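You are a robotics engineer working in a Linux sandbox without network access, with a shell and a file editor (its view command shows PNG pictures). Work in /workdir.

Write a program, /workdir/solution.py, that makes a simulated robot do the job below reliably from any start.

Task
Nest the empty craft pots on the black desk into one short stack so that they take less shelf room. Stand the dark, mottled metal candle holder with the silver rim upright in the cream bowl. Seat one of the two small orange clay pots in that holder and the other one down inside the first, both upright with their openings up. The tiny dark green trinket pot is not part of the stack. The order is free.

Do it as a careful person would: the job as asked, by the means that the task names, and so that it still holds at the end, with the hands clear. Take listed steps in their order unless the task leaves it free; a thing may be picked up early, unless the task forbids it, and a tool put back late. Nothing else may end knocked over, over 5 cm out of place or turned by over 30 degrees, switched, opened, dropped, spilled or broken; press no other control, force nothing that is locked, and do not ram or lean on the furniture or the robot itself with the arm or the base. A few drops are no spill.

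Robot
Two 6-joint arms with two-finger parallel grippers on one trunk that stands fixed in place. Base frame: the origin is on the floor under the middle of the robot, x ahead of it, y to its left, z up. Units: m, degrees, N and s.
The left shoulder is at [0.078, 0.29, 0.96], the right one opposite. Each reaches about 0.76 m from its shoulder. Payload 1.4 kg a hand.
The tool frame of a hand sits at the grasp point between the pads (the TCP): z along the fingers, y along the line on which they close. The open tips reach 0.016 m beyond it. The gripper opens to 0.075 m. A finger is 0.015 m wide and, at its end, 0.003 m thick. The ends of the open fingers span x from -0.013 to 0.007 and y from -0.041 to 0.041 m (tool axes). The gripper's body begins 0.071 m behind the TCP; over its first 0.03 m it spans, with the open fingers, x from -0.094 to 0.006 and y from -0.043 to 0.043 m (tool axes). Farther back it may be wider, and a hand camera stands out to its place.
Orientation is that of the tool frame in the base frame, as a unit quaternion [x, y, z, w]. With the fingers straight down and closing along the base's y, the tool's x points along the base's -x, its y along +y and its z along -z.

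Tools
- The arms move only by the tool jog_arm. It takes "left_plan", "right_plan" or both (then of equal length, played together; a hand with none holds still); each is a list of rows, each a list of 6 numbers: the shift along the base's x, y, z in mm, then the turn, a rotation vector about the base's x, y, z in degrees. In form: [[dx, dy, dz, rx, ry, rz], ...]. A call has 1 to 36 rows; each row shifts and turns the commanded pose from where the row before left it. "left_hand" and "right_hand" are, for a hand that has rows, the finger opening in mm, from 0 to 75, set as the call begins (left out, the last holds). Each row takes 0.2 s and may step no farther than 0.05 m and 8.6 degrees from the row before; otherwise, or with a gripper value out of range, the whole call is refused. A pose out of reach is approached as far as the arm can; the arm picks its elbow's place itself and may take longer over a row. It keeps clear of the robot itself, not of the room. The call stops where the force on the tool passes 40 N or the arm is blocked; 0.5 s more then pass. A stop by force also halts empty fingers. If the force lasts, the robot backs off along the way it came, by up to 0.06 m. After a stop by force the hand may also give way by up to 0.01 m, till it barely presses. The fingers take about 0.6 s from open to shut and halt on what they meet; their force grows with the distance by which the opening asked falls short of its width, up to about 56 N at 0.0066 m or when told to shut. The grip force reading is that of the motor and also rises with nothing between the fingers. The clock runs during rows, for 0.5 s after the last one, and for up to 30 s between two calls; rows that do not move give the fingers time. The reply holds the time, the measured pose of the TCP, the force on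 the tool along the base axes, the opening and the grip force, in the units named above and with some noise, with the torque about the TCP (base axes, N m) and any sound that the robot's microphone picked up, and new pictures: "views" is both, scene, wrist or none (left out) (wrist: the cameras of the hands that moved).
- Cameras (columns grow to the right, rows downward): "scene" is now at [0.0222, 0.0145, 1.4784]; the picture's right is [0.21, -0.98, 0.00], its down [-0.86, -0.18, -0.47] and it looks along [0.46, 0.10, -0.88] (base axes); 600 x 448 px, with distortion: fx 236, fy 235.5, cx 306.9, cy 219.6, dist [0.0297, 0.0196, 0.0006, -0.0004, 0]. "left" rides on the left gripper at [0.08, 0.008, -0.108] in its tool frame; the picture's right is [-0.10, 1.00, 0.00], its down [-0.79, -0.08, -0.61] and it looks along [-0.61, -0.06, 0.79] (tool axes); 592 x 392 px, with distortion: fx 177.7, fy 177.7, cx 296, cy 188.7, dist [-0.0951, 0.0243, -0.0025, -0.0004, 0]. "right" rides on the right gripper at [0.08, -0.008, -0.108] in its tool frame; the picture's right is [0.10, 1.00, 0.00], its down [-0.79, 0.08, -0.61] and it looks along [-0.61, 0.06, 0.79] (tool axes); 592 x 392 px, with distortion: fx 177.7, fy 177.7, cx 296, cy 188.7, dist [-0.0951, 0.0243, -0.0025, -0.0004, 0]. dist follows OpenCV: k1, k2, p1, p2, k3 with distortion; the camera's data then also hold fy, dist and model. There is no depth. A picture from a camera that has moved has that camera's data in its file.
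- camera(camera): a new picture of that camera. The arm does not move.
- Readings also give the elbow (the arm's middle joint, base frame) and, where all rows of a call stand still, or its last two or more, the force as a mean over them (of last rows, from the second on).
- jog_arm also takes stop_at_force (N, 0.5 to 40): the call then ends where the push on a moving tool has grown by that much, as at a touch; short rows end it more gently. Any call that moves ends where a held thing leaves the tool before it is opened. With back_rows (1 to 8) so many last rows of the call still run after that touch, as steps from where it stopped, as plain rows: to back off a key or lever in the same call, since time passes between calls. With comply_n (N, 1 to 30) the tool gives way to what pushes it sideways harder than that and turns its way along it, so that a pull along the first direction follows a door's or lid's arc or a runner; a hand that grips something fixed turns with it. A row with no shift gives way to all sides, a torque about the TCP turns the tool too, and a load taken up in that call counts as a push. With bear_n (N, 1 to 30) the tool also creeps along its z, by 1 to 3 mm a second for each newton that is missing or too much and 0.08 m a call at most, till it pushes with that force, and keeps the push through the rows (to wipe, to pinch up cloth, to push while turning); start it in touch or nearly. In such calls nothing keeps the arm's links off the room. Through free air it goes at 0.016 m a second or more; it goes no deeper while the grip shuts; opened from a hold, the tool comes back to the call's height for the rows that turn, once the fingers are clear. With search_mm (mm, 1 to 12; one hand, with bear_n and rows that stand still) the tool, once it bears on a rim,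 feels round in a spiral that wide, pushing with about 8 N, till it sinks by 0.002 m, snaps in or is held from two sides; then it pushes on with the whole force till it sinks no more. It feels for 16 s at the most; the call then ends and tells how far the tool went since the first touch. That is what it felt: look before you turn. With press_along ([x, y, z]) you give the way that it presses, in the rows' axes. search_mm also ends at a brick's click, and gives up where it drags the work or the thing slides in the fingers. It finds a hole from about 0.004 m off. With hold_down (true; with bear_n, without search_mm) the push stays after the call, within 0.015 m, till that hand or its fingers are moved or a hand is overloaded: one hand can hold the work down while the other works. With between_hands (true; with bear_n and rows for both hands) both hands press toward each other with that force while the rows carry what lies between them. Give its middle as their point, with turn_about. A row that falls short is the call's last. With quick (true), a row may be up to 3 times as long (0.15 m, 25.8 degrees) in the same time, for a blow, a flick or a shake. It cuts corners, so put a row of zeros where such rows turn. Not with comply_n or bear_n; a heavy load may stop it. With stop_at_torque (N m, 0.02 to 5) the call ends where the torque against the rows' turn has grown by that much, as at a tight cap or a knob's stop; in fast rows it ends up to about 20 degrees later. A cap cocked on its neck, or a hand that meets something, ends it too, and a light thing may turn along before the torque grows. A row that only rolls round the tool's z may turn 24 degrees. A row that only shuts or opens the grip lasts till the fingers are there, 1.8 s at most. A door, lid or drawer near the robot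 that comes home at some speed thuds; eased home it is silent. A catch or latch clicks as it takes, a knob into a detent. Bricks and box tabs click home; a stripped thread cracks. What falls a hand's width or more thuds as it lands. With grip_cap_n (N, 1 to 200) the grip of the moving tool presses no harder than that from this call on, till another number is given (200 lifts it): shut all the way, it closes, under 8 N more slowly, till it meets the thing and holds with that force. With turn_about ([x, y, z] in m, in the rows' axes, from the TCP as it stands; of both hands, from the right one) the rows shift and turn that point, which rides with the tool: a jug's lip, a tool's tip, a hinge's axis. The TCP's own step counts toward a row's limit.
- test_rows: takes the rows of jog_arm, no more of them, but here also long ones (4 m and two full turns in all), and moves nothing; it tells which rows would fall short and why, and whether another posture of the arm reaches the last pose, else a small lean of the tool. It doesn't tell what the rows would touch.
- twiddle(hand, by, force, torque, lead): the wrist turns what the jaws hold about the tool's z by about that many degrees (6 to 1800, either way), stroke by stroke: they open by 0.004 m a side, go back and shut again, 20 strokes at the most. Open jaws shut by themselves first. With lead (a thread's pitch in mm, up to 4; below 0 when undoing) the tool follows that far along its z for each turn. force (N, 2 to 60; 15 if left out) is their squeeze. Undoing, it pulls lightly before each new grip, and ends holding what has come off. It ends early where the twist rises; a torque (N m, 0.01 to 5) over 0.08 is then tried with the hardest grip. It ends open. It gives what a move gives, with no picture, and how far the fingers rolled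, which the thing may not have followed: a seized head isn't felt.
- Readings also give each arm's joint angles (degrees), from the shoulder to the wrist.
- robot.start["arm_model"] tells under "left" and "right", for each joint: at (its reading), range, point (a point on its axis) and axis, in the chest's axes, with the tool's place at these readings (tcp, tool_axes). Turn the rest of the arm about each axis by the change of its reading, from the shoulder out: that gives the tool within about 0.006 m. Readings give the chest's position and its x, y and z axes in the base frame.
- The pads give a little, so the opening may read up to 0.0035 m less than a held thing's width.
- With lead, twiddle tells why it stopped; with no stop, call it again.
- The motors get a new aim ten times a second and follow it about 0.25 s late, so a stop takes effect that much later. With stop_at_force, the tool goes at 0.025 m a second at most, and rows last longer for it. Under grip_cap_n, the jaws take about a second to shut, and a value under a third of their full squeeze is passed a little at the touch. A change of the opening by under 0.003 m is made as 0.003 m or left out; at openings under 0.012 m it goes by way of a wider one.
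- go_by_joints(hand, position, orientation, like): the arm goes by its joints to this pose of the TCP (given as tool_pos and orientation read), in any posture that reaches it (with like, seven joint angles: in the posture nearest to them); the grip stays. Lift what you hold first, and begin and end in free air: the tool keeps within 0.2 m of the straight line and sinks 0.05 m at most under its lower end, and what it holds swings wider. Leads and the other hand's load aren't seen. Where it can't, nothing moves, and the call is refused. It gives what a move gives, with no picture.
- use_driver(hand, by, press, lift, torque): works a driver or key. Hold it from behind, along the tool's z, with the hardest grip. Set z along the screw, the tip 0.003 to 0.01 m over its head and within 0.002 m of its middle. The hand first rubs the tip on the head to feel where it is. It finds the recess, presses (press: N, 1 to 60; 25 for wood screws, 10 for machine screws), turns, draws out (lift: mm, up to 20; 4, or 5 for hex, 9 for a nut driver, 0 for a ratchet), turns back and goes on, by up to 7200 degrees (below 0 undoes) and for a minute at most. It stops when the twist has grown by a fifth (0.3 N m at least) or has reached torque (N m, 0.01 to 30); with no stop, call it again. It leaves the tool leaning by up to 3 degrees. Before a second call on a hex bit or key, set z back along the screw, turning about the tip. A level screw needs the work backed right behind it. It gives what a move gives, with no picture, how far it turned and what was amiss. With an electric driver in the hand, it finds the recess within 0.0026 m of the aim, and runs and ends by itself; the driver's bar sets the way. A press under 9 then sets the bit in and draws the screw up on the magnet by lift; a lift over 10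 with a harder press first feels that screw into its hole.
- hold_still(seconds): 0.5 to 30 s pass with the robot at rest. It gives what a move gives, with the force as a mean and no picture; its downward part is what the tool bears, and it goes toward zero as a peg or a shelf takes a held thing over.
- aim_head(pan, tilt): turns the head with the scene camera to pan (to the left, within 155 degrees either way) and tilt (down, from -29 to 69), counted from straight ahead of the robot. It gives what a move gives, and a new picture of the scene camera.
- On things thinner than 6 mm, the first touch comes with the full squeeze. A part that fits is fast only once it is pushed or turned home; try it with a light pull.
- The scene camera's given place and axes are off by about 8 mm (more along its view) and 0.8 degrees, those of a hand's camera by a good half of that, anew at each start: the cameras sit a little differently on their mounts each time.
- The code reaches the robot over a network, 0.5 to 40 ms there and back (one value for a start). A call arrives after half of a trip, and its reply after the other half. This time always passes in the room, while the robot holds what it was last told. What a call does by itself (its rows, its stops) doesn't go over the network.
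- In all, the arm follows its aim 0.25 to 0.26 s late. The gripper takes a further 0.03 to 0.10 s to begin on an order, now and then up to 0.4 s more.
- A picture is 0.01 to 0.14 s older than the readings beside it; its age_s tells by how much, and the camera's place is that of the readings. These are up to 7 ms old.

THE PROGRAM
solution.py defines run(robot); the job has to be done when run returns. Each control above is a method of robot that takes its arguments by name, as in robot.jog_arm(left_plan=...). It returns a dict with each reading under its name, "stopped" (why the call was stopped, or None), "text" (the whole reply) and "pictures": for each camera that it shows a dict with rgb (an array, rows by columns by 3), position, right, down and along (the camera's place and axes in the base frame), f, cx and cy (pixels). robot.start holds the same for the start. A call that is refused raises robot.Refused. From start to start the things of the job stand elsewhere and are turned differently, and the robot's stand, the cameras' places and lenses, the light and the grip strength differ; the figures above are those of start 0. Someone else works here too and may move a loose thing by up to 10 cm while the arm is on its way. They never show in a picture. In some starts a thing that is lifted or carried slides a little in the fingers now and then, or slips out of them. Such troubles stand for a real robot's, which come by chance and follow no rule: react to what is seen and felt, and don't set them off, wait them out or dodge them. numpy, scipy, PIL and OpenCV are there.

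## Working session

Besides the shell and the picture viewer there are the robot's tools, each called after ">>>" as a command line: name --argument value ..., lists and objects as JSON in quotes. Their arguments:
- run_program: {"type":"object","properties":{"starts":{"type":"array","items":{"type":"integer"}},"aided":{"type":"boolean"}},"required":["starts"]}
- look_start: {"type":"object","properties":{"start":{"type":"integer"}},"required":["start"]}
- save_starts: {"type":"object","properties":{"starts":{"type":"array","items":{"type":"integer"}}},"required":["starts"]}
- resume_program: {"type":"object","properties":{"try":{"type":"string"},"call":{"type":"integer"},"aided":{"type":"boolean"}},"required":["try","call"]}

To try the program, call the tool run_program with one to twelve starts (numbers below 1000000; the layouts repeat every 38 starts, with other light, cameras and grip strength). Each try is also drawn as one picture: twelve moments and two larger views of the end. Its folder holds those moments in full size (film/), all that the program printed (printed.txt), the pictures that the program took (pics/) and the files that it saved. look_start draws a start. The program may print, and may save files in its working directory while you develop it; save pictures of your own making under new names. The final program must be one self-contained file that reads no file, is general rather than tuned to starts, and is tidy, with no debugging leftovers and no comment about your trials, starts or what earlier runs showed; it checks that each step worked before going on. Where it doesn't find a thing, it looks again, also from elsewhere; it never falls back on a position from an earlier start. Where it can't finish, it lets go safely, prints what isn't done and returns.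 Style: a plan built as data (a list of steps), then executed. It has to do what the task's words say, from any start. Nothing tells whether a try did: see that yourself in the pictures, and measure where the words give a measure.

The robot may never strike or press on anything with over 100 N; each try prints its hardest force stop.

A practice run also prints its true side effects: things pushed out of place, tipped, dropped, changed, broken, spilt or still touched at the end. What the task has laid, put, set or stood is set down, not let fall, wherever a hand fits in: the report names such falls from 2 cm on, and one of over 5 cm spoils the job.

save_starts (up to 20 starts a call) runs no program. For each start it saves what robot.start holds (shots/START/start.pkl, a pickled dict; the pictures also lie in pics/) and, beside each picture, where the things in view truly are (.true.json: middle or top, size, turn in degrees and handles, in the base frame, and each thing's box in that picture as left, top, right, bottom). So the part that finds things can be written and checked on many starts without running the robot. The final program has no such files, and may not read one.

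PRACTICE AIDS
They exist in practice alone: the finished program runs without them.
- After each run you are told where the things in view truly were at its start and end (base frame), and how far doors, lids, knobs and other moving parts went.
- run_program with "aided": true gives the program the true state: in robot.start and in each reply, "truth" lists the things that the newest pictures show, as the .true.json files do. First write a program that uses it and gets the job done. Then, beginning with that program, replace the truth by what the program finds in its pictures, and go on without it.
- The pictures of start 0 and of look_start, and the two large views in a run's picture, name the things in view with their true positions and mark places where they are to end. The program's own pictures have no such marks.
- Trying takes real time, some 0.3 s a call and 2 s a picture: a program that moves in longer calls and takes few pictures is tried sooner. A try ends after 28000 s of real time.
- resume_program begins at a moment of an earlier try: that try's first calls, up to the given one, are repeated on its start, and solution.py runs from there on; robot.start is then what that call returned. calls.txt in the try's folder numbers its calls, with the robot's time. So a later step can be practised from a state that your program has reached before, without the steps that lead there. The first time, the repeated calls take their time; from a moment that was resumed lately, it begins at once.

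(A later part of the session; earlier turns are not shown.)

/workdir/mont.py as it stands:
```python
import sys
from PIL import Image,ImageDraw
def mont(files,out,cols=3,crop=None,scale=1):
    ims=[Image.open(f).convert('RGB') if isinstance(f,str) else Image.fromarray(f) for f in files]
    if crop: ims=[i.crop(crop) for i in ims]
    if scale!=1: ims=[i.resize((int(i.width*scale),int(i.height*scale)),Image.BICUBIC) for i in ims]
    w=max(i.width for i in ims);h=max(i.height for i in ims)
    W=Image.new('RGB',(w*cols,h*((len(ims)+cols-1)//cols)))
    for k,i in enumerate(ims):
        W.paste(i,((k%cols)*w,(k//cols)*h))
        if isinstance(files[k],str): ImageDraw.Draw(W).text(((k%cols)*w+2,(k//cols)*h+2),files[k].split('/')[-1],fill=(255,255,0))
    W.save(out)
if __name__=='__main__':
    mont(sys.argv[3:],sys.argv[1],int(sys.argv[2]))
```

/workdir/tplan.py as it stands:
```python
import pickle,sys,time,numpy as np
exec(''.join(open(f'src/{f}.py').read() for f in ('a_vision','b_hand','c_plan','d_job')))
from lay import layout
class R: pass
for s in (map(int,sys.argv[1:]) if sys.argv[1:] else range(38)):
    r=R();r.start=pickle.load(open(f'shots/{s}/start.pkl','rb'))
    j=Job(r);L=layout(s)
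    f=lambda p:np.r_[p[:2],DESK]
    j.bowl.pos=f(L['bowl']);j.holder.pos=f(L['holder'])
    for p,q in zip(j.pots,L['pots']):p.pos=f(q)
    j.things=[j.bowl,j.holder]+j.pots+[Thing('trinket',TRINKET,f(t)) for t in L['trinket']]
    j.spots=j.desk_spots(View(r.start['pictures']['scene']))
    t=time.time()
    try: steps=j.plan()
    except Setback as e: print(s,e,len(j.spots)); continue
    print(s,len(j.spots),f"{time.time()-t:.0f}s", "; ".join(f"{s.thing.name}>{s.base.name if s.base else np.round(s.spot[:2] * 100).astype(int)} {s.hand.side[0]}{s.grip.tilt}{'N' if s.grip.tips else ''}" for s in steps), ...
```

```bash
cd /workdir && cat src/d_job.py src/z_debug.py
```

```text
# ---------------------------------------------------------------------- job

HEAD_POSES = ((0, 52), (20, 45), (-20, 45), (0, 64))
FINGER_CHECKS = ((0.36, 0.32, 40), (0.40, 0.20, 55), (0.30, 0.40, 10))


class Job:
    def __init__(self, robot):
        self.robot = robot
        self.hands = [Hand(robot, side) for side in ("left", "right")]
        self.bowl, self.holder = Thing("bowl", BOWL, None), Thing("holder", HOLDER, None)
        self.pots = [Thing("pot", POT, None), Thing("pot", POT, None)]
        self.things, self.spots = [], None

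    # -- mapping

    def park(self, hand):
        if hand.pos[2] < 0.88:
            hand.rise(0.89 - hand.pos[2])
        hand.go(np.array([0.27, 0.47 * hand.sign, 1.02]), attitude(25 * hand.sign, 25), 0.035)

    def survey(self):
        """Find all that stands on the desk, with the arms out of the way."""
        for hand in self.hands:
            self.park(hand)
        for pan, tilt in HEAD_POSES:
            view = View(self.robot.aim_head(pan=pan, tilt=tilt)["pictures"]["scene"])
            missing = self.locate(view)
            if not missing:
                if self.spots is None:
                    self.spots = self.desk_spots(view)
                return
        raise Setback(f"the {missing.name} is nowhere to be seen")

    def locate(self, view):
        """Update the map from a picture of the head camera; gives a thing that is missing."""
        placed = []
        for thing in [self.bowl, self.holder] + self.pots:
            if thing.on is None:
                found, score = scan(view, thing.shape, placed)[0]
                if score < 0.72:
                    return thing
                thing.move(found, self.things) if self.things else setattr(thing, "pos", found.pos)
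            placed.append(thing)
            if not thing.on:
                for t in [thing] + [t for t in self.things if t.rides(thing)]:
                    view.cover(t.points(np.vstack([ring(t.shape.radius, h) for h in (0, t.shape.height)])))
        clutter = [replace(t, name="trinket") for t, score in scan(view, TRINKET, placed)[:3] if score > 0.8]
        self.things = placed + clutter

    def desk_spots(self, view):
        """Places with bare desk all round: there the picture is as grey as it is beside the things."""
        soft = cv2.GaussianBlur(view.rgb, (0, 0), 1.5)
        warmth = (soft[..., 0] - soft[..., 2]) / (soft[..., 0] + soft[..., 2] + 10)
        beside = np.vstack([t.pos + ring(t.shape.radius + 0.04, 0) for t in [self.bowl, self.holder] + self.pots])
        grey = np.median(view.sample(warmth, view.pixels(beside)))
        spots = grid(np.arange(0.38, 0.72, 0.02), np.arange(-0.34, 0.35, 0.02), [DESK])
        disc = np.vstack([ring(r, 0) for r in (0.02, 0.04, 0.055, 0.07)])
        return spots[(view.sample(warmth, view.pixels(spots[:, None] + disc)) < grey + 0.05).mean(1) > 0.98]

    def prepare(self, hand):
        """Learn where the hand's camera sits, and roughly how the hand lies in the map."""
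        results = []
        for x, y, tilt in FINGER_CHECKS:
            hand.go(np.array([x, y * hand.sign, 1.0]), attitude(0, tilt), 0.035)
            results.append((hand.calibrate(), hand.mount))
            if results[-1][0] > 0.4:
                break
        hand.mount = max(results, key=lambda result: result[0])[1]
        hand.look(self.things, span=20)
        self.park(hand)

    def free(self, spots, thing, room):
        others = obstacles(self.things, thing)
        return [s for s in spots if all(apart(s, o.pos) > thing.shape.radius + o.shape.radius + room for o in others)]

    # -- planning

    def plan(self):
        """The cheapest list of steps from the present state.  The pots go into the holder while
        it stands on the desk, because the bowl may be too far away to reach down into it there."""
        bowl, holder = self.bowl, self.holder
        nested = sorted((p for p in self.pots if p.on), key=lambda p: p.pos[2])
        loose = [p for p in self.pots if not p.on]
        stages = []
        for spot_ in sorted(self.free(self.spots, holder, 0.04),
                            key=lambda s: max(apart(s, hand.base) for hand in self.hands)):
            if len(stages) < 8 and all(apart(spot_, other) > 0.05 for other in stages):
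                stages.append(spot_)
        nearest = min(self.hands, key=lambda hand: apart(bowl.pos, hand.base))
        nearer = self.free([bowl.pos - 0.035 * heading(nearest.bearing(bowl.pos))], bowl, -0.05)
        best, lowest = None, np.inf
        for fetch in [None] + nearer:
            for stage in [None] + stages:
                for order in (loose, loose[::-1])[:max(len(loose), 1)]:
                    steps = [] if stage is None else [Step(holder, spot=stage)]
                    steps += [Step(pot, base) for pot, base in zip(order, ([holder] + nested)[-1:] + order)]
                    steps += [] if fetch is None else [Step(bowl, spot=fetch)]
                    steps += [] if holder.on and stage is None else [Step(holder, bowl)]
                    cost = rehearse(steps, self.hands, self.things, lowest)
                    if cost < lowest:
                        best, lowest = steps, cost
        if best is None:
            raise Setback("no arm can get at everything")
        return best

    # -- doing

    def see(self, hand, thing, span):
        seen = hand.look(self.things, thing, span)
        if thing and thing.root not in seen:
            raise Setback(f"the {thing.root.name} is not where it was")
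        return seen

    def take(self, step):
        hand, thing, grip = step.hand, step.thing, step.grip
        turns = TURNS[:1] if grip.tips else TURNS
        yaw = stance(hand, grip, thing.pos, obstacles(self.things, thing), HOVER, 0.008, turns)[1]
        if yaw is None:
            raise Setback(f"the {thing.name} cannot be reached")

        def pose(lift):
            pos, rot = grip.pose(np.zeros(3), yaw)
            lean = turn(swing(UP, thing.axis))
            return thing.pos + lean @ pos + UP * lift, lean @ rot

        hand.go(*pose(HOVER), 0.035, opening=grip.opening)
        self.see(hand, thing, 28)
        for _ in range(3):
            hand.reach(*pose(0.045), 0.002, 0.015)
            self.see(hand, thing, 14)
            hand.reach(*pose(0.04), 0.0015, 0.01)
            hand.reach(*pose(0), 0.0015, 0.01, 3)
            self.see(hand, thing, 12)
            off = (pose(0)[0] - hand.pos) @ hand.rot
            if np.linalg.norm(off) < 0.008:
                break
            hand.rise(0.05)
        else:
            raise Setback(f"the fingers do not get round the {thing.name}")
        hand.reach(*pose(0), 0.002, 0.01, 3)
        hand.jog([STILL] * 7, opening=0, grip_cap_n=40 if thing.shape is POT else 200)
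        if thing.shape is POT and not 0.044 < hand.opening < 0.058 or thing.shape is not POT and hand.opening > 0.012:
            raise Setback(f"the fingers did not shut on the {thing.name}")
        contact = thing.pos + turn(swing(UP, thing.axis)) @ turn(UP * np.radians(yaw)) @ grip.point
        tipped = turn(np.cross(heading(yaw), UP) * np.radians(grip.tips))
        centred = contact - hand.rot[:, 1] * ((contact - hand.pos) @ hand.rot[:, 1])
        thing.move(replace(thing, pos=centred + tipped @ (thing.pos - contact), axis=tipped @ thing.axis), self.things)
        thing.on = None
        hand.hold(thing)

    def set_down(self, step):
        hand, thing, base, grip = step.hand, step.thing, step.base, step.grip.shut
        turns = TURNS[:1] if step.grip.tips else TURNS

        def seat():
            return base.seat if base else step.spot

        def pose(lift):
            rot = attitude(yaw, grip.tilt, grip.roll)
            rot = turn(swing(rot @ hand.held.axis, UP)) @ rot
            return seat() + UP * lift - rot @ hand.held.pos, rot

        over = max(t.top[2] for t in obstacles(self.things, thing)) + 0.02
        hand.rise(over - DESK)
        self.see(hand, None, 20)
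        yaw = stance(hand, grip, seat(), obstacles(self.things, thing, base), 0.06, 0.004, turns)[1]
        if yaw is None:
            raise Setback(f"the place for the {thing.name} cannot be reached")
        hand.go(*pose(over - seat()[2]), 0.02)
        self.see(hand, base, 28)
        if base:
            rim = max(base.top[2], base.root.top[2]) - seat()[2]
            hand.reach(*pose(rim + 0.012), 0.002, 0.012)
            self.see(hand, base, 12)
            hand.reach(*pose(rim + 0.008), 0.0015, 0.012)
        hand.reach(*pose(0.016), 0.002, 0.008, 3)
        self.see(hand, base, 8)
        hand.go(*pose(-0.002), 0.006)
        for extra in (0.005, 0.008, 0.011):
            height = hand.pos[2]
            hand.go(*pose(-extra), 0.006)
            if height - hand.pos[2] < 0.0008:
                break
        self.see(hand, base, 8)
        if thing.pos[2] - seat()[2] > 0.016:
            raise Setback(f"the {thing.name} does not go down")
        hand.set_fingers(hand.opening + 0.009 if thing.shape is POT else min(step.grip.opening, 0.03))
        hand.load, thing.on = None, base
        thing.move(replace(thing, pos=np.r_[thing.pos[:2], seat()[2]], axis=UP), self.things)
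        hand.rise(0.075, 0.008)

    def check(self, step):
        seen = self.see(step.hand, step.thing, 14)
        if step.thing not in seen:
            raise Setback(f"the {step.thing.name} is not seen in its place")

    def execute(self, steps):
        for step, following in zip(steps, steps[1:] + [None]):
            self.take(step)
            self.set_down(step)
            self.check(step)
            if not following or following.hand is not step.hand:
                self.park(step.hand)

    def recover(self):
        for hand in self.hands:
            if hand.load:
                print("still holding")
                hand.set_fingers(0.075)
                hand.load = None


def run(robot):
    job = Job(robot)
    job.survey()
    for hand in job.hands:
        job.prepare(hand)
    for _ in range(3):
        try:
            job.execute(job.plan())
            print("Done")
            return
        except Setback as setback:
            print("Setback:", setback)
            if any(hand.load for hand in job.hands):
                return
            job.survey()


# ---- development hooks (not part of the final program)
import pickle as _pickle
import time as _time
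np.set_printoptions(precision=1, suppress=True, linewidth=200)
_run, _look, _looks, _log, _lines = run, Hand.look, [], [], []
_NAMES = {POT: "small clay pot", HOLDER: "votive holder", BOWL: "sorting bowl"}
_print = print


def _note(*a):
    _lines.append(" ".join(map(str, a)))


def print(*a):
    _note(*a)
    _print(*a)


class _Robot:
    def __init__(self, robot):
        self._r, self.start, self.Refused, self.n = robot, robot.start, robot.Refused, 0

    def __getattr__(self, name):
        def call(**k):
            reply = getattr(self._r, name)(**k)
            self.n += 1
            extra = [l for l in reply["text"].split("\n") if not l.startswith(("t:", "left_", "right_", "chest", "head", "left joints", "right joints", "truth"))]
            if reply.get("stopped"):
                print(f"  !! call {self.n} t={reply.get('t')}", extra)
            elif extra:
                _note(f"  !! call {self.n} t={reply.get('t')}", extra)
            _log.append((name, k, reply))
            return reply
        return call


def _pack(things):
    return [(t.name, t.pos.copy(), t.axis.copy(), things.index(t.on) if t.on else None) for t in things]


def _debug_look(self, things, target=None, span=24):
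    state = dict(side=self.side, shift=self.shift, twist=self.twist, mount=self.mount, doubt=self.doubt, seen_from=self.seen_from,
                 load=things.index(self.load) if self.load else None, held=self.held and (self.held.pos, self.held.axis),
                 things=_pack(things), target=things.index(target) if target else None, span=span, call=len(_log))
    seen = _look(self, things, target, span)
    view = self.last_view
    im = cv2.resize((255 * (view.rgb / 255) ** 0.75).astype(np.uint8), None, fx=2, fy=2, interpolation=cv2.INTER_CUBIC)
    line = f"L{len(_looks):02d} c{self.robot.n} {self.side[0]} z={self.pos[2]:.3f} o={self.opening * 1000:.1f} miss={np.round(self.miss * 1000).astype(int)} sh={np.round(self.shift * 1000).astype(int)} tw={np.degrees(rotvec(self.twist))}"
    for t in things:
        held = self.load and t.root is self.load
        points = view.outline(t, without(things, t))[0]
        for u in view.pixels(t.points(points)) if len(points) else ():
            cv2.circle(im, tuple(int(round(c * 2 + 0.5)) for c in u), 1, (0, 255, 255) if held else (0, 255, 0) if t in seen else (255, 0, 0), -1)
        if held and t is self.load or target is not None and t.root is target.root:
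            line += f" | {t.name}{'*' if held else ''} q{seen.get(t, 0):.2f} {np.round((t.pos - [0, 0, DESK]) * 1000).astype(int)} {angle(t.axis, UP):.0f}d"
            T = [x for x in self.reply.get("truth", []) if x["name"] == _NAMES.get(t.shape)]
            if T:
                x = min(T, key=lambda x: np.linalg.norm((x["centre"] - t.middle) * [1, 1, 2]))
                line += f" e{np.round((t.middle - x['centre']) * 1000).astype(int)} {x['tilt']}d"
    _note(line + f" n{len(seen)}")
    cv2.putText(im, f"L{len(_looks):02d}", (360, 20), 0, 0.6, (255, 255, 0), 2)
    cv2.imwrite(f"look{len(_looks):02d}.jpg", im[:560, :, ::-1])
    _looks.append(state)
    return seen


Hand.look = _debug_look
_plan, _take, _calibrate = Job.plan, Job.take, Hand.calibrate


def _debug_plan(self):
    t = _time.process_time()
    _note("map", [(x.name, np.round(x.pos * 1000).astype(int).tolist(), x.on and x.on.name) for x in self.things])
    steps = _plan(self)
    print(f"plan {_time.process_time() - t:.0f}s:", "; ".join(f"{s.thing.name}>{s.base.name if s.base else np.round(s.spot[:2] * 100).astype(int)} {s.hand.side[0]}{s.grip.tilt}{'N' if s.grip.tips else ''}" for s in steps))
    return steps


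def _debug_take(self, step):
    _note("==", step, step.hand.side, step.grip)
    return _take(self, step)


def _debug_calibrate(self):
    score = _calibrate(self)
    _note(f"calibrate {self.side} {score:.2f}", self.mount * 1000)
    return score


Job.plan, Job.take, Hand.calibrate = _debug_plan, _debug_take, _debug_calibrate


def run(robot):
    try:
        _run(_Robot(robot))
    finally:
        open("notes.txt", "w").write("\n".join(_lines) + "\n")
        _pickle.dump((robot.start, _log), open("log.pkl", "wb"))
        _pickle.dump(_looks, open("looks.pkl", "wb"))
```

```bash
cd /workdir && for s in 30 6 22 11; do echo "=== $s"; cat runs/007_start$s/notes.txt | cut -c1-260; done; ls runs/007_start30; cat lk.py lay.py
```

```text
=== 30
calibrate left 0.23 [-1.5 -2.3 -2.5]
calibrate left -0.11 [-0.8 -2.3 -4.5]
calibrate left 0.10 [3.8 4.2 1.8]
L00 c19 l z=1.010 o=74.8 miss=[0 0 1] sh=[11 -1 11] tw=[ 0.8 -1.5 -2.5] n3
calibrate right 0.58 [-1.5 -3.3  0.5]
L01 c26 r z=1.008 o=75.0 miss=[-1  0  1] sh=[17 -6  9] tw=[ 0.6 -0.8 -3.3] n3
map [('bowl', [543, -31, 740], None), ('holder', [431, -250, 740], None), ('pot', [684, 103, 740], None), ('pot', [384, 9, 740], None)]
plan 1s: pot>holder r12; pot>pot l47; holder>bowl r22
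== pot into the holder right Grip(point=(0, 0, 0.041), depth=0.003, opening=0.075, tilt=12, roll=0.0, tips=0.0)
L02 c29 r z=0.868 o=75.0 miss=[ 0  2 -2] sh=[19 -4  1] tw=[ 0.7 -0.5 -3.5] | pot q0.98 [384   9   0] 0d e[17 -6  0] 0d n2
L03 c32 r z=0.827 o=75.0 miss=[0 0 1] sh=[20 -4  0] tw=[ 0.8 -0.3 -3.5] | pot q0.96 [384   8   0] 0d e[17 -7  0] 0d n2
L04 c38 r z=0.780 o=75.0 miss=[1 1 4] sh=[19 -5  0] tw=[ 0.8 -0.7 -3.7] | pot q0.93 [384  10   0] 0d e[17 -5  0] 0d n1
L05 c45 r z=0.853 o=52.1 miss=[ 4  4 13] sh=[19 -4  0] tw=[ 0.7 -0.3 -3.7] | pot* q1.00 [378   4  69] 2d e[17 -6  1] 2d n2
L06 c47 r z=0.861 o=52.1 miss=[2 0 8] sh=[20 -2  2] tw=[ 0.4 -0.6 -3.3] | holder q0.72 [ 430 -248    0] 0d e[18 -3  0] 0d | pot* q0.92 [ 425 -246   78] 4d e[17 -3  1] 1d n3
L07 c53 r z=0.858 o=52.1 miss=[ 0  0 -1] sh=[20 -2  2] tw=[ 0.2 -0.7 -3. ] | holder q0.69 [ 431 -247    0] 0d e[19 -2  0] 0d | pot* q0.92 [ 431 -248   75] 0d e[17 -2  1] 3d n4
L08 c59 r z=0.802 o=52.1 miss=[ 1  0 -1] sh=[21  0  0] tw=[ 0.3 -1.1 -2.9] | holder q0.71 [ 431 -244    0] 0d e[19  1  0] 0d | pot* q0.84 [ 430 -245   23] 2d e[17  0  3] 3d n3
L09 c62 r z=0.788 o=52.1 miss=[  2   1 -10] sh=[20  0  1] tw=[ 0.1 -0.5 -2.8] | holder q0.68 [ 435 -241    0] 0d e[20  0  0] 0d | pot* q0.88 [ 427 -245   10] 1d e[17  0  4] 2d n3
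L10 c65 r z=0.853 o=55.4 miss=[ 8  0 11] sh=[20 -1  1] tw=[ 0.2 -0.5 -2.7] | holder q0.00 [ 435 -241    0] 0d e[ 25   1 -61] 2d | pot q0.00 [ 427 -245    3] 0d e[ 22  -2 -61] 2d n1
Setback: the holder is not where it was
=== 6
calibrate left 0.89 [-3.5 -0.2  0.8]
L00 c9 l z=0.995 o=75.2 miss=[ 1 -1  0] sh=[-25  32  -5] tw=[ 2.2  6.4 -3.4] n2
calibrate right 0.93 [ 3.3 -0.2 -1.2]
L01 c16 r z=0.996 o=74.8 miss=[0 2 1] sh=[-4 13 -2] tw=[1.1 3.2 0.4] n2
map [('bowl', [527, 109, 740], None), ('holder', [581, -204, 740], None), ('pot', [380, 200, 740], None), ('pot', [330, 80, 740], None), ('trinket', [625, 310, 740], None)]
plan 0s: pot>holder r12; pot>pot r27; holder>bowl r32
== pot into the holder right Grip(point=(0, 0, 0.041), depth=0.003, opening=0.075, tilt=12, roll=0.0, tips=0.0)
L02 c19 r z=0.871 o=74.8 miss=[ 0 -1 -3] sh=[ 8 -2 -8] tw=[1.7 4.3 1.6] | pot q0.98 [329  80   0] 0d e[ 3 10  0] 0d n3
L03 c22 r z=0.828 o=74.8 miss=[0 0 0] sh=[ 9 -2 -8] tw=[1.7 4.5 1.6] | pot q0.96 [327  82   0] 0d e[ 1 12  0] 0d n2
L04 c25 r z=0.785 o=74.8 miss=[1 0 0] sh=[10 -3 -7] tw=[1.2 4.8 1.4] | pot q0.98 [327  83   0] 0d e[ 1 13  0] 0d n1
L05 c29 r z=0.849 o=46.0 miss=[ 3  4 16] sh=[ 9 -3 -7] tw=[1.3 4.8 1.5] | pot* q1.00 [323  77  66] 2d e[ 2 12  0] 2d n2
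L06 c31 r z=0.865 o=46.0 miss=[ 1 -1  3] sh=[ 2  3 -4] tw=[-0.   4.1 -0.4] | holder q0.00 [ 581 -204    0] 0d e[10  3  0] 0d | pot* q0.91 [ 570 -195   83] 2d e[2 5 1] 1d n2
Setback: the holder is not where it was
=== 22
calibrate left 0.95 [-3.   4.2  1.2]
L00 c9 l z=1.006 o=75.0 miss=[0 0 0] sh=[11 18  6] tw=[-0.3 -2.7 -1.9] n4
calibrate right 0.95 [-0.2 -0.2 -2.8]
L01 c16 r z=0.997 o=74.8 miss=[1 0 0] sh=[ 0  7 -3] tw=[0.  3.9 3.7] n4
map [('bowl', [596, 142, 740], None), ('holder', [568, -142, 740], None), ('pot', [414, 20, 740], None), ('pot', [530, 312, 740], None), ('trinket', [730, 275, 740], None)]
plan 1s: holder>[44 14] r22; pot>holder l12; pot>pot l12; holder>bowl l27
== holder to a handier place right Grip(point=(0, 0.0405, 0.052), depth=0.005, opening=0.022, tilt=22, roll=0.0, tips=0.0)
L02 c19 r z=0.889 o=22.1 miss=[ 0  1 -6] sh=[ 4 -1 -6] tw=[0.1 5.2 3.6] | holder q0.72 [ 564 -140    0] 0d e[6 6 0] 0d n3
L03 c25 r z=0.838 o=22.1 miss=[0 0 2] sh=[ 4 -1 -8] tw=[0.1 5.4 3.5] | holder q0.71 [ 565 -140    0] 0d e[7 6 0] 0d n3
L04 c30 r z=0.796 o=22.1 miss=[-1  0  1] sh=[ 4 -1 -7] tw=[0.2 5.1 3.4] | holder q0.77 [ 566 -139    0] 0d e[8 7 0] 0d n3
L05 c35 r z=0.848 o=6.7 miss=[ 5  2 20] sh=[ 4  0 -7] tw=[0.2 5.3 3.5] | holder* q0.95 [ 565 -143   55] 5d e[8 7 1] 5d n3
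L06 c37 r z=0.854 o=6.7 miss=[ 0  4 15] sh=[ 3 -8 -7] tw=[1.1 6.  5.2] | holder* q0.73 [437 125  57] 3d e[ 4 12  4] 3d n2
L07 c41 r z=0.808 o=6.7 miss=[1 0 1] sh=[  7  -8 -10] tw=[0.8 5.8 5.3] | holder* q0.67 [444 139  11] 1d e[ 7 10  1] 1d n2
L08 c44 r z=0.799 o=6.7 miss=[-1 -1 -7] sh=[  7  -8 -11] tw=[1.  5.8 5.1] | holder* q0.62 [443 141   3] 1d e[ 7 10  2] 2d n2
L09 c47 r z=0.886 o=21.6 miss=[ -2  -3 -13] sh=[  8  -9 -12] tw=[0.8 5.2 5.2] | holder q0.65 [443 143   0] 0d e[ 7 11  0] 0d n2
== pot into the holder left Grip(point=(0, 0, 0.041), depth=0.003, opening=0.075, tilt=12, roll=0.0, tips=0.0)
L10 c50 l z=0.874 o=75.0 miss=[ 0  0 -3] sh=[4 7 4] tw=[-2. -3. -1.] | pot q0.92 [414  27   0] 0d e[ 7 13  0] 0d n2
L11 c54 l z=0.826 o=75.0 miss=[ 0 -1  2] sh=[4 4 3] tw=[-2.2 -3.1 -1.3] | pot q0.98 [415  25   0] 0d e[ 8 11  0] 0d n3
L12 c58 l z=0.784 o=75.0 miss=[ 0 -1  0] sh=[4 5 4] tw=[-2.3 -3.  -1.3] | pot q1.00 [414  23   0] 0d e[7 9 0] 0d n2
L13 c63 l z=0.846 o=51.4 miss=[ 5 -5 17] sh=[5 6 3] tw=[-2.2 -3.  -1.2] | pot* q1.00 [408  30  63] 2d e[ 7 10 -1] 2d n3
L14 c65 l z=0.853 o=51.4 miss=[ 4 -1 12] sh=[6 6 3] tw=[-1.2 -4.5 -0.8] | holder q0.54 [444 141   0] 0d e[8 9 0] 0d | pot* q0.82 [439 143  72] 2d e[ 7 11 -1] 1d n3
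L15 c68 l z=0.854 o=51.4 miss=[ 1 -1  1] sh=[6 7 3] tw=[-1.  -4.7 -0.9] | holder q0.55 [444 141   0] 0d e[8 9 0] 0d | pot* q0.85 [443 143  73] 0d e[ 6 10 -1] 3d n3
L16 c73 l z=0.799 o=51.4 miss=[ 0  1 -1] sh=[7 5 0] tw=[-2.5 -4.5 -0.8] | holder q0.68 [441 141   0] 0d e[ 5 10  0] 0d | pot* q0.63 [444 138  21] 2d e[ 5  8 -1] 2d n3
L17 c76 l z=0.798 o=51.4 miss=[ -2   2 -21] sh=[7 4 0] tw=[-2.7 -4.6 -0.8] | holder q0.66 [441 140   0] 0d e[5 9 0] 0d | pot* q0.77 [444 138  20] 2d e[5 8 0] 3d n3
Setback: the pot does not go down
=== 11
calibrate left 0.96 [-1.5  2.5 -0.8]
L00 c9 l z=1.003 o=75.0 miss=[ 0 -2  2] sh=[0 7 5] tw=[ 0.1  0.5 -0.5] n4
calibrate right 0.92 [ 0.8 -1.2 -3.5]
L01 c16 r z=1.011 o=74.6 miss=[0 1 1] sh=[-7 -3 12] tw=[-0.2 -1.4  3.9] n3
map [('bowl', [551, 195, 740], None), ('holder', [730, -8, 740], None), ('pot', [403, 349, 740], None), ('pot', [542, -17, 740], None), ('trinket', [470, 480, 740], None), ('trinket', [690, -285, 740], None), ('trinket', [910, -580, 740], None)]
plan 1s: holder>[46  8] l52N; pot>holder l12; pot>pot l27; holder>bowl l12
== holder to a handier place left Grip(point=(-0.04, 0, 0.06), depth=-0.001, opening=0.05, tilt=52, roll=-90, tips=52)
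L02 c19 l z=0.895 o=50.0 miss=[-1  0 -7] sh=[1 6 3] tw=[-0.7  0.6 -0.9] | holder q0.84 [727  -6   0] 0d e[3 2 0] 0d n1
L03 c22 l z=0.844 o=50.0 miss=[ 0 -1 -1] sh=[0 5 3] tw=[-0.4  0.3 -0.7] | holder q0.89 [730  -4   0] 0d e[6 4 0] 0d n1
L04 c27 l z=0.797 o=50.0 miss=[-1  0  1] sh=[-2  6  1] tw=[-0.2  0.1 -0.3] | holder q0.97 [736  -6   0] 0d e[3 7 0] 0d n1
L05 c36 l z=0.842 o=50.0 miss=[1 0 3] sh=[-2  6  1] tw=[-0.4  0.2 -0.4] | holder q0.90 [737  -7   0] 0d e[4 6 0] 0d n1
L06 c47 l z=0.837 o=49.6 miss=[-14   8 -34] sh=[-4  8  4] tw=[ 0.1  0.4 -0.4] | holder q0.92 [745 -14   0] 0d e[-1  6  0] 0d n1
L07 c56 l z=0.842 o=50.0 miss=[1 0 1] sh=[-4  7  2] tw=[-0.3  0.6 -0.5] | holder q0.92 [749 -11   0] 0d e[1 4 0] 0d n1
L08 c65 l z=0.834 o=49.6 miss=[-12   7 -33] sh=[-5  7  4] tw=[ 0.   0.6 -0.4] | holder q0.92 [752 -11   0] 0d e[-2  7  0] 0d n1
Setback: the fingers do not get round the holder
map [('bowl', [555, 195, 740], None), ('holder', [730, 0, 740], None), ('pot', [405, 345, 740], None), ('pot', [540, -15, 740], None), ('trinket', [470, 480, 740], None), ('trinket', [685, -285, 740], None), ('trinket', [905, -585, 740], None)]
plan 1s: holder>[46  8] l52N; pot>holder l12; pot>pot l27; holder>bowl l12
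== holder to a handier place left Grip(point=(-0.04, 0, 0.06), depth=-0.001, opening=0.05, tilt=52, roll=-90, tips=52)
L09 c72 l z=0.856 o=50.0 miss=[12 -9 32] sh=[-4  6  3] tw=[-0.4  0.7 -0.4] | holder q0.93 [726   3   0] 0d e[-1  3  0] 0d n1
L10 c80 l z=0.845 o=50.0 miss=[-1  1 -2] sh=[-4  6  1] tw=[-0.5  0.7 -0.1] | holder q0.91 [727   3   0] 0d e[0 3 0] 0d n1
L11 c92 l z=0.796 o=50.0 miss=[0 1 2] sh=[-5  7  0] tw=[-0.2  0.6  0.3] | holder q0.97 [731   2   0] 0d e[-1  5  0] 0d n1
L12 c98 l z=0.838 o=1.9 miss=[ 7 -3 31] sh=[-5  7  0] tw=[-0.2  0.6  0.3] | holder* q0.17 [752  -8  90] 49d e[-14   6  17] 48d n1
L13 c100 l z=0.856 o=1.9 miss=[ 0 -3 15] sh=[-1  7  1] tw=[ 1.  -0.7  0.4] | holder* q0.62 [461  85  43] 1d e[-4  0  3] 6d n3
L14 c105 l z=0.825 o=1.9 miss=[1 0 4] sh=[-1  5  1] tw=[ 0.9 -1.1  0.4] | holder* q0.54 [458  79  12] 1d e[-4  0  3] 5d n2
L15 c108 l z=0.817 o=1.9 miss=[-2  2 -9] sh=[-1  4  1] tw=[ 0.9 -1.3  0.3] | holder* q0.63 [461  77   8] 1d e[-5  1  5] 4d n2
L16 c111 l z=0.888 o=29.9 miss=[2 0 4] sh=[-2  4  2] tw=[ 0.7 -1.5  0.3] | holder q0.69 [465  82   0] 0d e[-1  3  0] 0d n2
== pot into the holder left Grip(point=(0, 0, 0.041), depth=0.003, opening=0.075, tilt=12, roll=0.0, tips=0.0)
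L17 c113 l z=0.875 o=74.8 miss=[-1  1 -1] sh=[-2  9  3] tw=[ 0.2 -0.5  0.1] | pot q0.96 [401 354   0] 0d e[ 0 10  0] 0d n3
L18 c119 l z=0.827 o=74.8 miss=[ 1 -1  1] sh=[-3  9  2] tw=[ 0.3 -0.9  0.1] | pot q0.00 [401 354   0] 0d e[69 26  0] 0d n1
Setback: the pot is not where it was
calls.txt
film
film.png
log.pkl
look00.jpg
look01.jpg
look02.jpg
look03.jpg
look04.jpg
look05.jpg
look06.jpg
look07.jpg
look08.jpg
look09.jpg
look10.jpg
notes.txt
pics
printed.txt
solution.py
import sys,glob
from mont import mont
fs=[]
for a in sys.argv[1:]:
    d,ls=a.split(':');d=sorted(glob.glob(f'runs/{d}'))[-1] if '_' in d else sorted(glob.glob(f'runs/*_start{d}'))[-1]
    for l in ls.split(','):
        r=list(map(int,l.split('-')))
        fs+=[f'{d}/look{i:02d}.jpg' for i in range(r[0],r[-1]+1)]
mont(fs,'v/a.png',4,(280,20,900,520),0.62)
import json,numpy as np
def layout(s):
    T={}
    for c in ['scene','left','right']:
        for t in json.load(open(f'shots/{s}/pics/000_{c}.true.json'))['things']:
            T[(t['name'],tuple(t['centre']))]=t
    g=lambda n:[np.array(k[1]) for k in sorted(T) if k[0]==n]
    return dict(bowl=g('sorting bowl')[0],holder=g('votive holder')[0],pots=g('small clay pot'),trinket=g('trinket pot'))
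if __name__=='__main__':
  for s in range(38):
    L=layout(s)
    f=lambda p:'%.2f/%.2f'%(np.hypot(p[0]-.06,p[1]-.3),np.hypot(p[0]-.06,p[1]+.3))
    print(s,'bowl',f(L['bowl']),'holder',f(L['holder']),'pots',f(L['pots'][0]),f(L['pots'][1]))
```

View /workdir/start0/pics/000_scene.png

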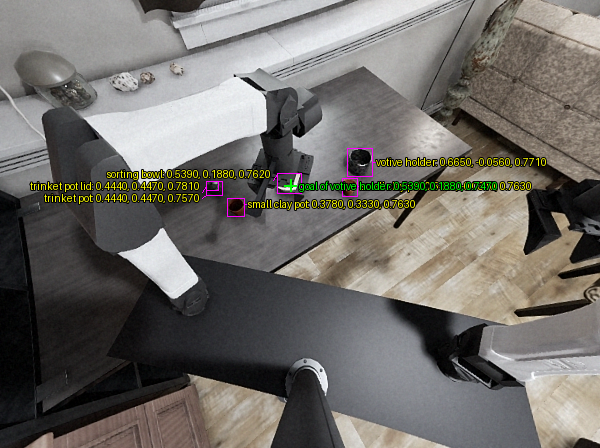

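```bash
cd /workdir && python3 lk.py 6:6 22:14,16 30:6 11:4,11,12,13 && cat mont.py tplan.py
```

```text
Traceback (most recent call last):
  File "/workdir/lk.py", line 9, in <module>
    mont(fs,'v/a.png',4,(280,20,900,520),0.62)
    ~~~~^^^^^^^^^^^^^^^^^^^^^^^^^^^^^^^^^^^^^^
  File "/workdir/mont.py", line 4, in mont
    ims=[Image.open(f).convert('RGB') if isinstance(f,str) else Image.fromarray(f) for f in files]
         ~~~~~~~~~~^^^
FileNotFoundError: [Errno 2] No such file or directory: 'runs/008_start22/look14.jpg'
```

View /workdir/v/a.png

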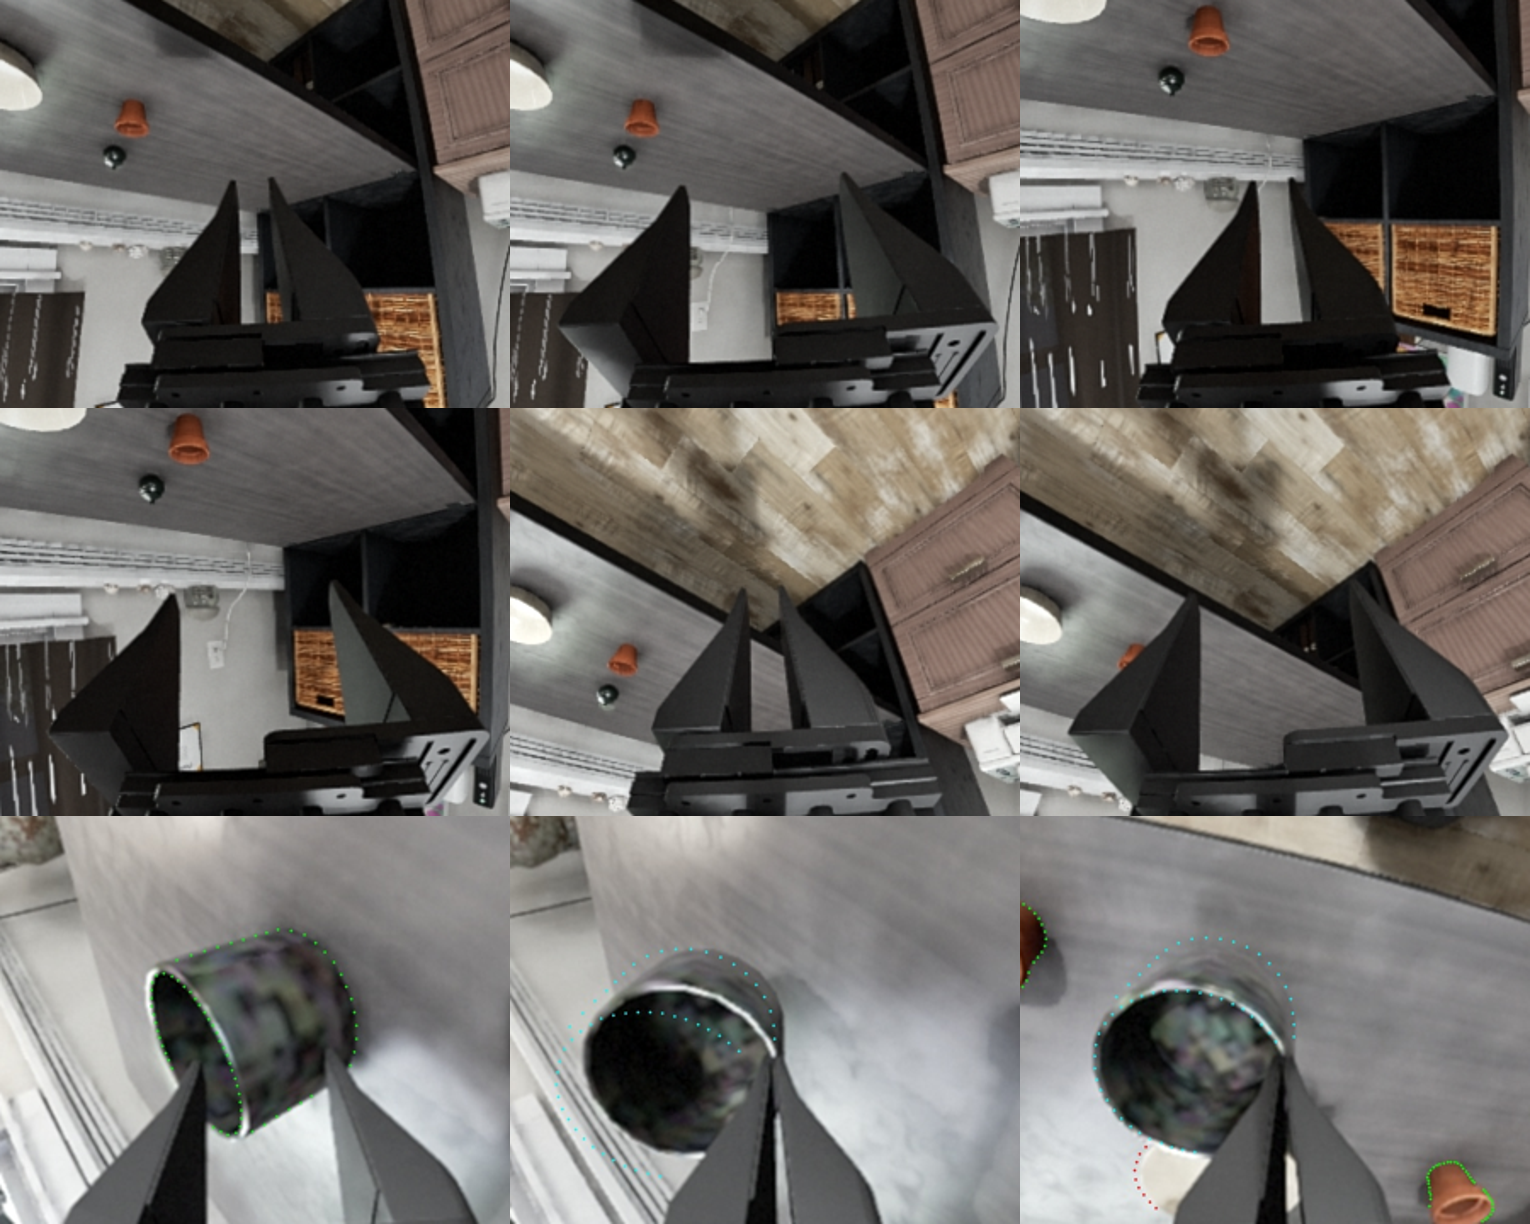

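```bash
cd /workdir && python3 lk.py 6:6 007_start22:14,16,4 30:6,8,9 11:16 && cat mont.py tplan.py
```

```text
import sys
from PIL import Image,ImageDraw
def mont(files,out,cols=3,crop=None,scale=1):
    ims=[Image.open(f).convert('RGB') if isinstance(f,str) else Image.fromarray(f) for f in files]
    if crop: ims=[i.crop(crop) for i in ims]
    if scale!=1: ims=[i.resize((int(i.width*scale),int(i.height*scale)),Image.BICUBIC) for i in ims]
    w=max(i.width for i in ims);h=max(i.height for i in ims)
    W=Image.new('RGB',(w*cols,h*((len(ims)+cols-1)//cols)))
    for k,i in enumerate(ims):
        W.paste(i,((k%cols)*w,(k//cols)*h))
        if isinstance(files[k],str): ImageDraw.Draw(W).text(((k%cols)*w+2,(k//cols)*h+2),files[k].split('/')[-1],fill=(255,255,0))
    W.save(out)
if __name__=='__main__':
    mont(sys.argv[3:],sys.argv[1],int(sys.argv[2]))
import pickle,sys,time,numpy as np
exec(''.join(open(f'src/{f}.py').read() for f in ('a_vision','b_hand','c_plan','d_job')))
from lay import layout
class R: pass
for s in (map(int,sys.argv[1:]) if sys.argv[1:] else range(38)):
    r=R();r.start=pickle.load(open(f'shots/{s}/start.pkl','rb'))
    j=Job(r);L=layout(s)
    f=lambda p:np.r_[p[:2],DESK]
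    j.bowl.pos=f(L['bowl']);j.holder.pos=f(L['holder'])
    for p,q in zip(j.pots,L['pots']):p.pos=f(q)
    j.things=[j.bowl,j.holder]+j.pots+[Thing('trinket',TRINKET,f(t)) for t in L['trinket']]
    j.spots=j.desk_spots(View(r.start['pictures']['scene']))
    t=time.time()
    try: steps=j.plan()
    except Setback as e: print(s,e,len(j.spots)); continue
    print(s,len(j.spots),f"{time.time()-t:.0f}s", "; ".join(f"{s.thing.name}>{s.base.name if s.base else np.round(s.spot[:2] * 100).astype(int)} {s.hand.side[0]}{s.grip.tilt}{'N' if s.grip.tips else ''}" for s in steps),flush=True)
```

View /workdir/v/a.png

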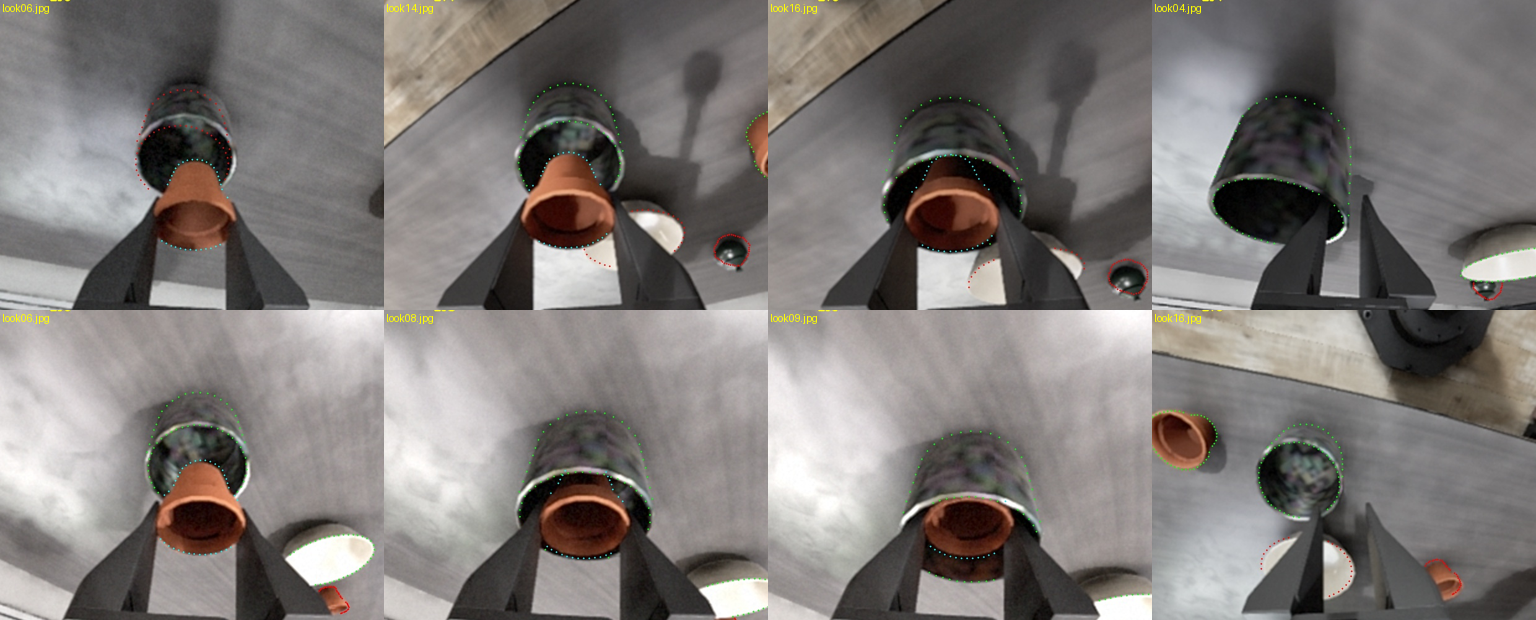

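```bash
cd /workdir && cat shots/0/pics/000_scene.true.json | head -c 2500; echo; python3 lay.py | awk '{print}' | head -40; cat runs/007_start11/printed.txt | tail -20; cat ds.py
```

```text
{"time_s": 0.0, "things": [{"name": "votive holder", "centre": [0.665, -0.056, 0.771], "size": [0.084, 0.084, 0.062], "yaw": 109.0, "tilt": 0, "foot_top_z": [0.74, 0.802], "box": [347, 148, 372, 176]}, {"name": "sorting bowl", "centre": [0.539, 0.188, 0.762], "size": [0.128, 0.122, 0.043], "yaw": -6.0, "tilt": 0, "foot_top_z": [0.74, 0.783], "box": [277, 173, 301, 193]}, {"name": "small clay pot", "centre": [0.542, -0.031, 0.763], "size": [0.054, 0.047, 0.047], "yaw": 15.0, "tilt": 0, "foot_top_z": [0.74, 0.787], "box": [342, 178, 357, 196]}, {"name": "small clay pot", "centre": [0.378, 0.333, 0.763], "size": [0.054, 0.047, 0.047], "yaw": 70.0, "tilt": 0, "foot_top_z": [0.74, 0.787], "box": [227, 198, 244, 216]}, {"name": "trinket pot lid", "centre": [0.444, 0.447, 0.781], "size": [0.038, 0.038, 0.021], "yaw": -45.0, "tilt": 0, "foot_top_z": [0.771, 0.792], "box": [206, 181, 218, 190]}, {"name": "trinket pot", "centre": [0.444, 0.447, 0.757], "size": [0.052, 0.052, 0.034], "yaw": -45.0, "tilt": 0, "foot_top_z": [0.74, 0.774], "box": [206, 181, 222, 195]}]}
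0 bowl 0.49/0.68 holder 0.70/0.65 pots 0.32/0.71 0.58/0.55
1 bowl 0.57/0.71 holder 0.74/0.57 pots 0.39/0.61 0.59/0.55
2 bowl 0.75/0.66 holder 0.60/0.49 pots 0.48/0.51 0.66/0.73
3 bowl 0.69/0.69 holder 0.90/0.77 pots 0.71/0.56 0.60/0.72
4 bowl 0.71/0.84 holder 0.79/0.69 pots 0.40/0.61 0.56/0.62
5 bowl 0.67/0.65 holder 0.83/0.64 pots 0.47/0.44 0.47/0.66
6 bowl 0.50/0.62 holder 0.72/0.52 pots 0.35/0.46 0.33/0.59
7 bowl 0.61/0.66 holder 0.74/0.50 pots 0.59/0.48 0.51/0.71
8 bowl 0.72/0.74 holder 0.62/0.52 pots 0.42/0.49 0.44/0.70
9 bowl 0.56/0.78 holder 0.56/0.62 pots 0.50/0.46 0.40/0.64
10 bowl 0.70/0.85 holder 0.78/0.76 pots 0.56/0.76 0.64/0.66
11 bowl 0.50/0.70 holder 0.73/0.73 pots 0.34/0.73 0.58/0.56
12 bowl 0.68/0.75 holder 0.87/0.76 pots 0.62/0.61 0.74/0.62
13 bowl 0.54/0.82 holder 0.74/0.71 pots 0.33/0.69 0.48/0.46
14 bowl 0.70/0.77 holder 0.68/0.46 pots 0.62/0.57 0.63/0.82
15 bowl 0.61/0.83 holder 0.67/0.74 pots 0.37/0.76 0.52/0.55
16 bowl 0.64/0.61 holder 0.61/0.43 pots 0.42/0.54 0.53/0.74
17 bowl 0.57/0.57 holder 0.72/0.54 pots 0.38/0.48 0.44/0.75
18 bowl 0.64/0.76 holder 0.87/0.73 pots 0.55/0.56 0.66/0.59
19 bowl 0.69/0.84 holder 0.86/0.76 pots 0.54/0.60 0.64/0.57
20 bowl 0.64/0.65 holder 0.66/0.46 pots 0.41/0.45 0.45/0.71
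21 bowl 0.64/0.72 holder 0.74/0.57 pots 0.38/0.66 0.47/0.51
22 bowl 0.55/0.69 holder 0.67/0.52 pots 0.45/0.47 0.46/0.76
23 bowl 0.69/0.65 holder 0.73/0.42 pots 0.62/0.43 0.57/0.69
24 bowl 0.63/0.75 holder 0.64/0.61 pots 0.49/0.59 0.74/0.57
25 bowl 0.61/0.69 holder 0.81/0.62 pots 0.50/0.45 0.69/0.44
26 bowl 0.56/0.72 holder 0.75/0.51 pots 0.37/0.62 0.63/0.55
27 bowl 0.47/0.54 holder 0.74/0.46 pots 0.40/0.72 0.60/0.45
28 bowl 0.64/0.69 holder 0.67/0.54 pots 0.53/0.40 0.43/0.61
29 bowl 0.69/0.72 holder 0.75/0.58 pots 0.48/0.61 0.59/0.55
30 bowl 0.57/0.54 holder 0.65/0.36 pots 0.42/0.44 0.64/0.73
31 bowl 0.70/0.71 holder 0.78/0.62 pots 0.42/0.65 0.54/0.56
32 bowl 0.69/0.71 holder 0.66/0.39 pots 0.43/0.64 0.52/0.60
33 bowl 0.73/0.77 holder 0.67/0.48 pots 0.50/0.49 0.44/0.65
34 bowl 0.71/0.66 holder 0.66/0.47 pots 0.48/0.49 0.59/0.74
35 bowl 0.70/0.73 holder 0.75/0.61 pots 0.52/0.61 0.58/0.75
36 bowl 0.77/0.68 holder 0.66/0.45 pots 0.44/0.47 0.41/0.61
37 bowl 0.70/0.73 holder 0.74/0.56 pots 0.66/0.42 0.55/0.63
  File "solution.py", line 881, in see
    raise Setback(f"the {thing.root.name} is not where it was")
<run_path>.Setback: the pot is not where it was

During handling of the above exception, another exception occurred:

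Traceback (most recent call last):
  File "solution.py", line 1087, in run
    _run(_Robot(robot))
    ~~~~^^^^^^^^^^^^^^^
  File "solution.py", line 997, in run
    job.survey()
    ~~~~~~~~~~^^
  File "solution.py", line 802, in survey
    raise Setback(f"the {missing.name} is nowhere to be seen")
<run_path>.Setback: the holder is nowhere to be seen
import pickle,glob,numpy as np
def views(pat='runs/004_start*'):
    for d in sorted(glob.glob(pat),key=lambda d:int(d.split('start')[1])):
        for o in pickle.load(open(d+'/log.pkl','rb')):
            for n,p in o['pictures'].items():
                yield int(d.split('start')[1]),o['tag'],n,p,o
```

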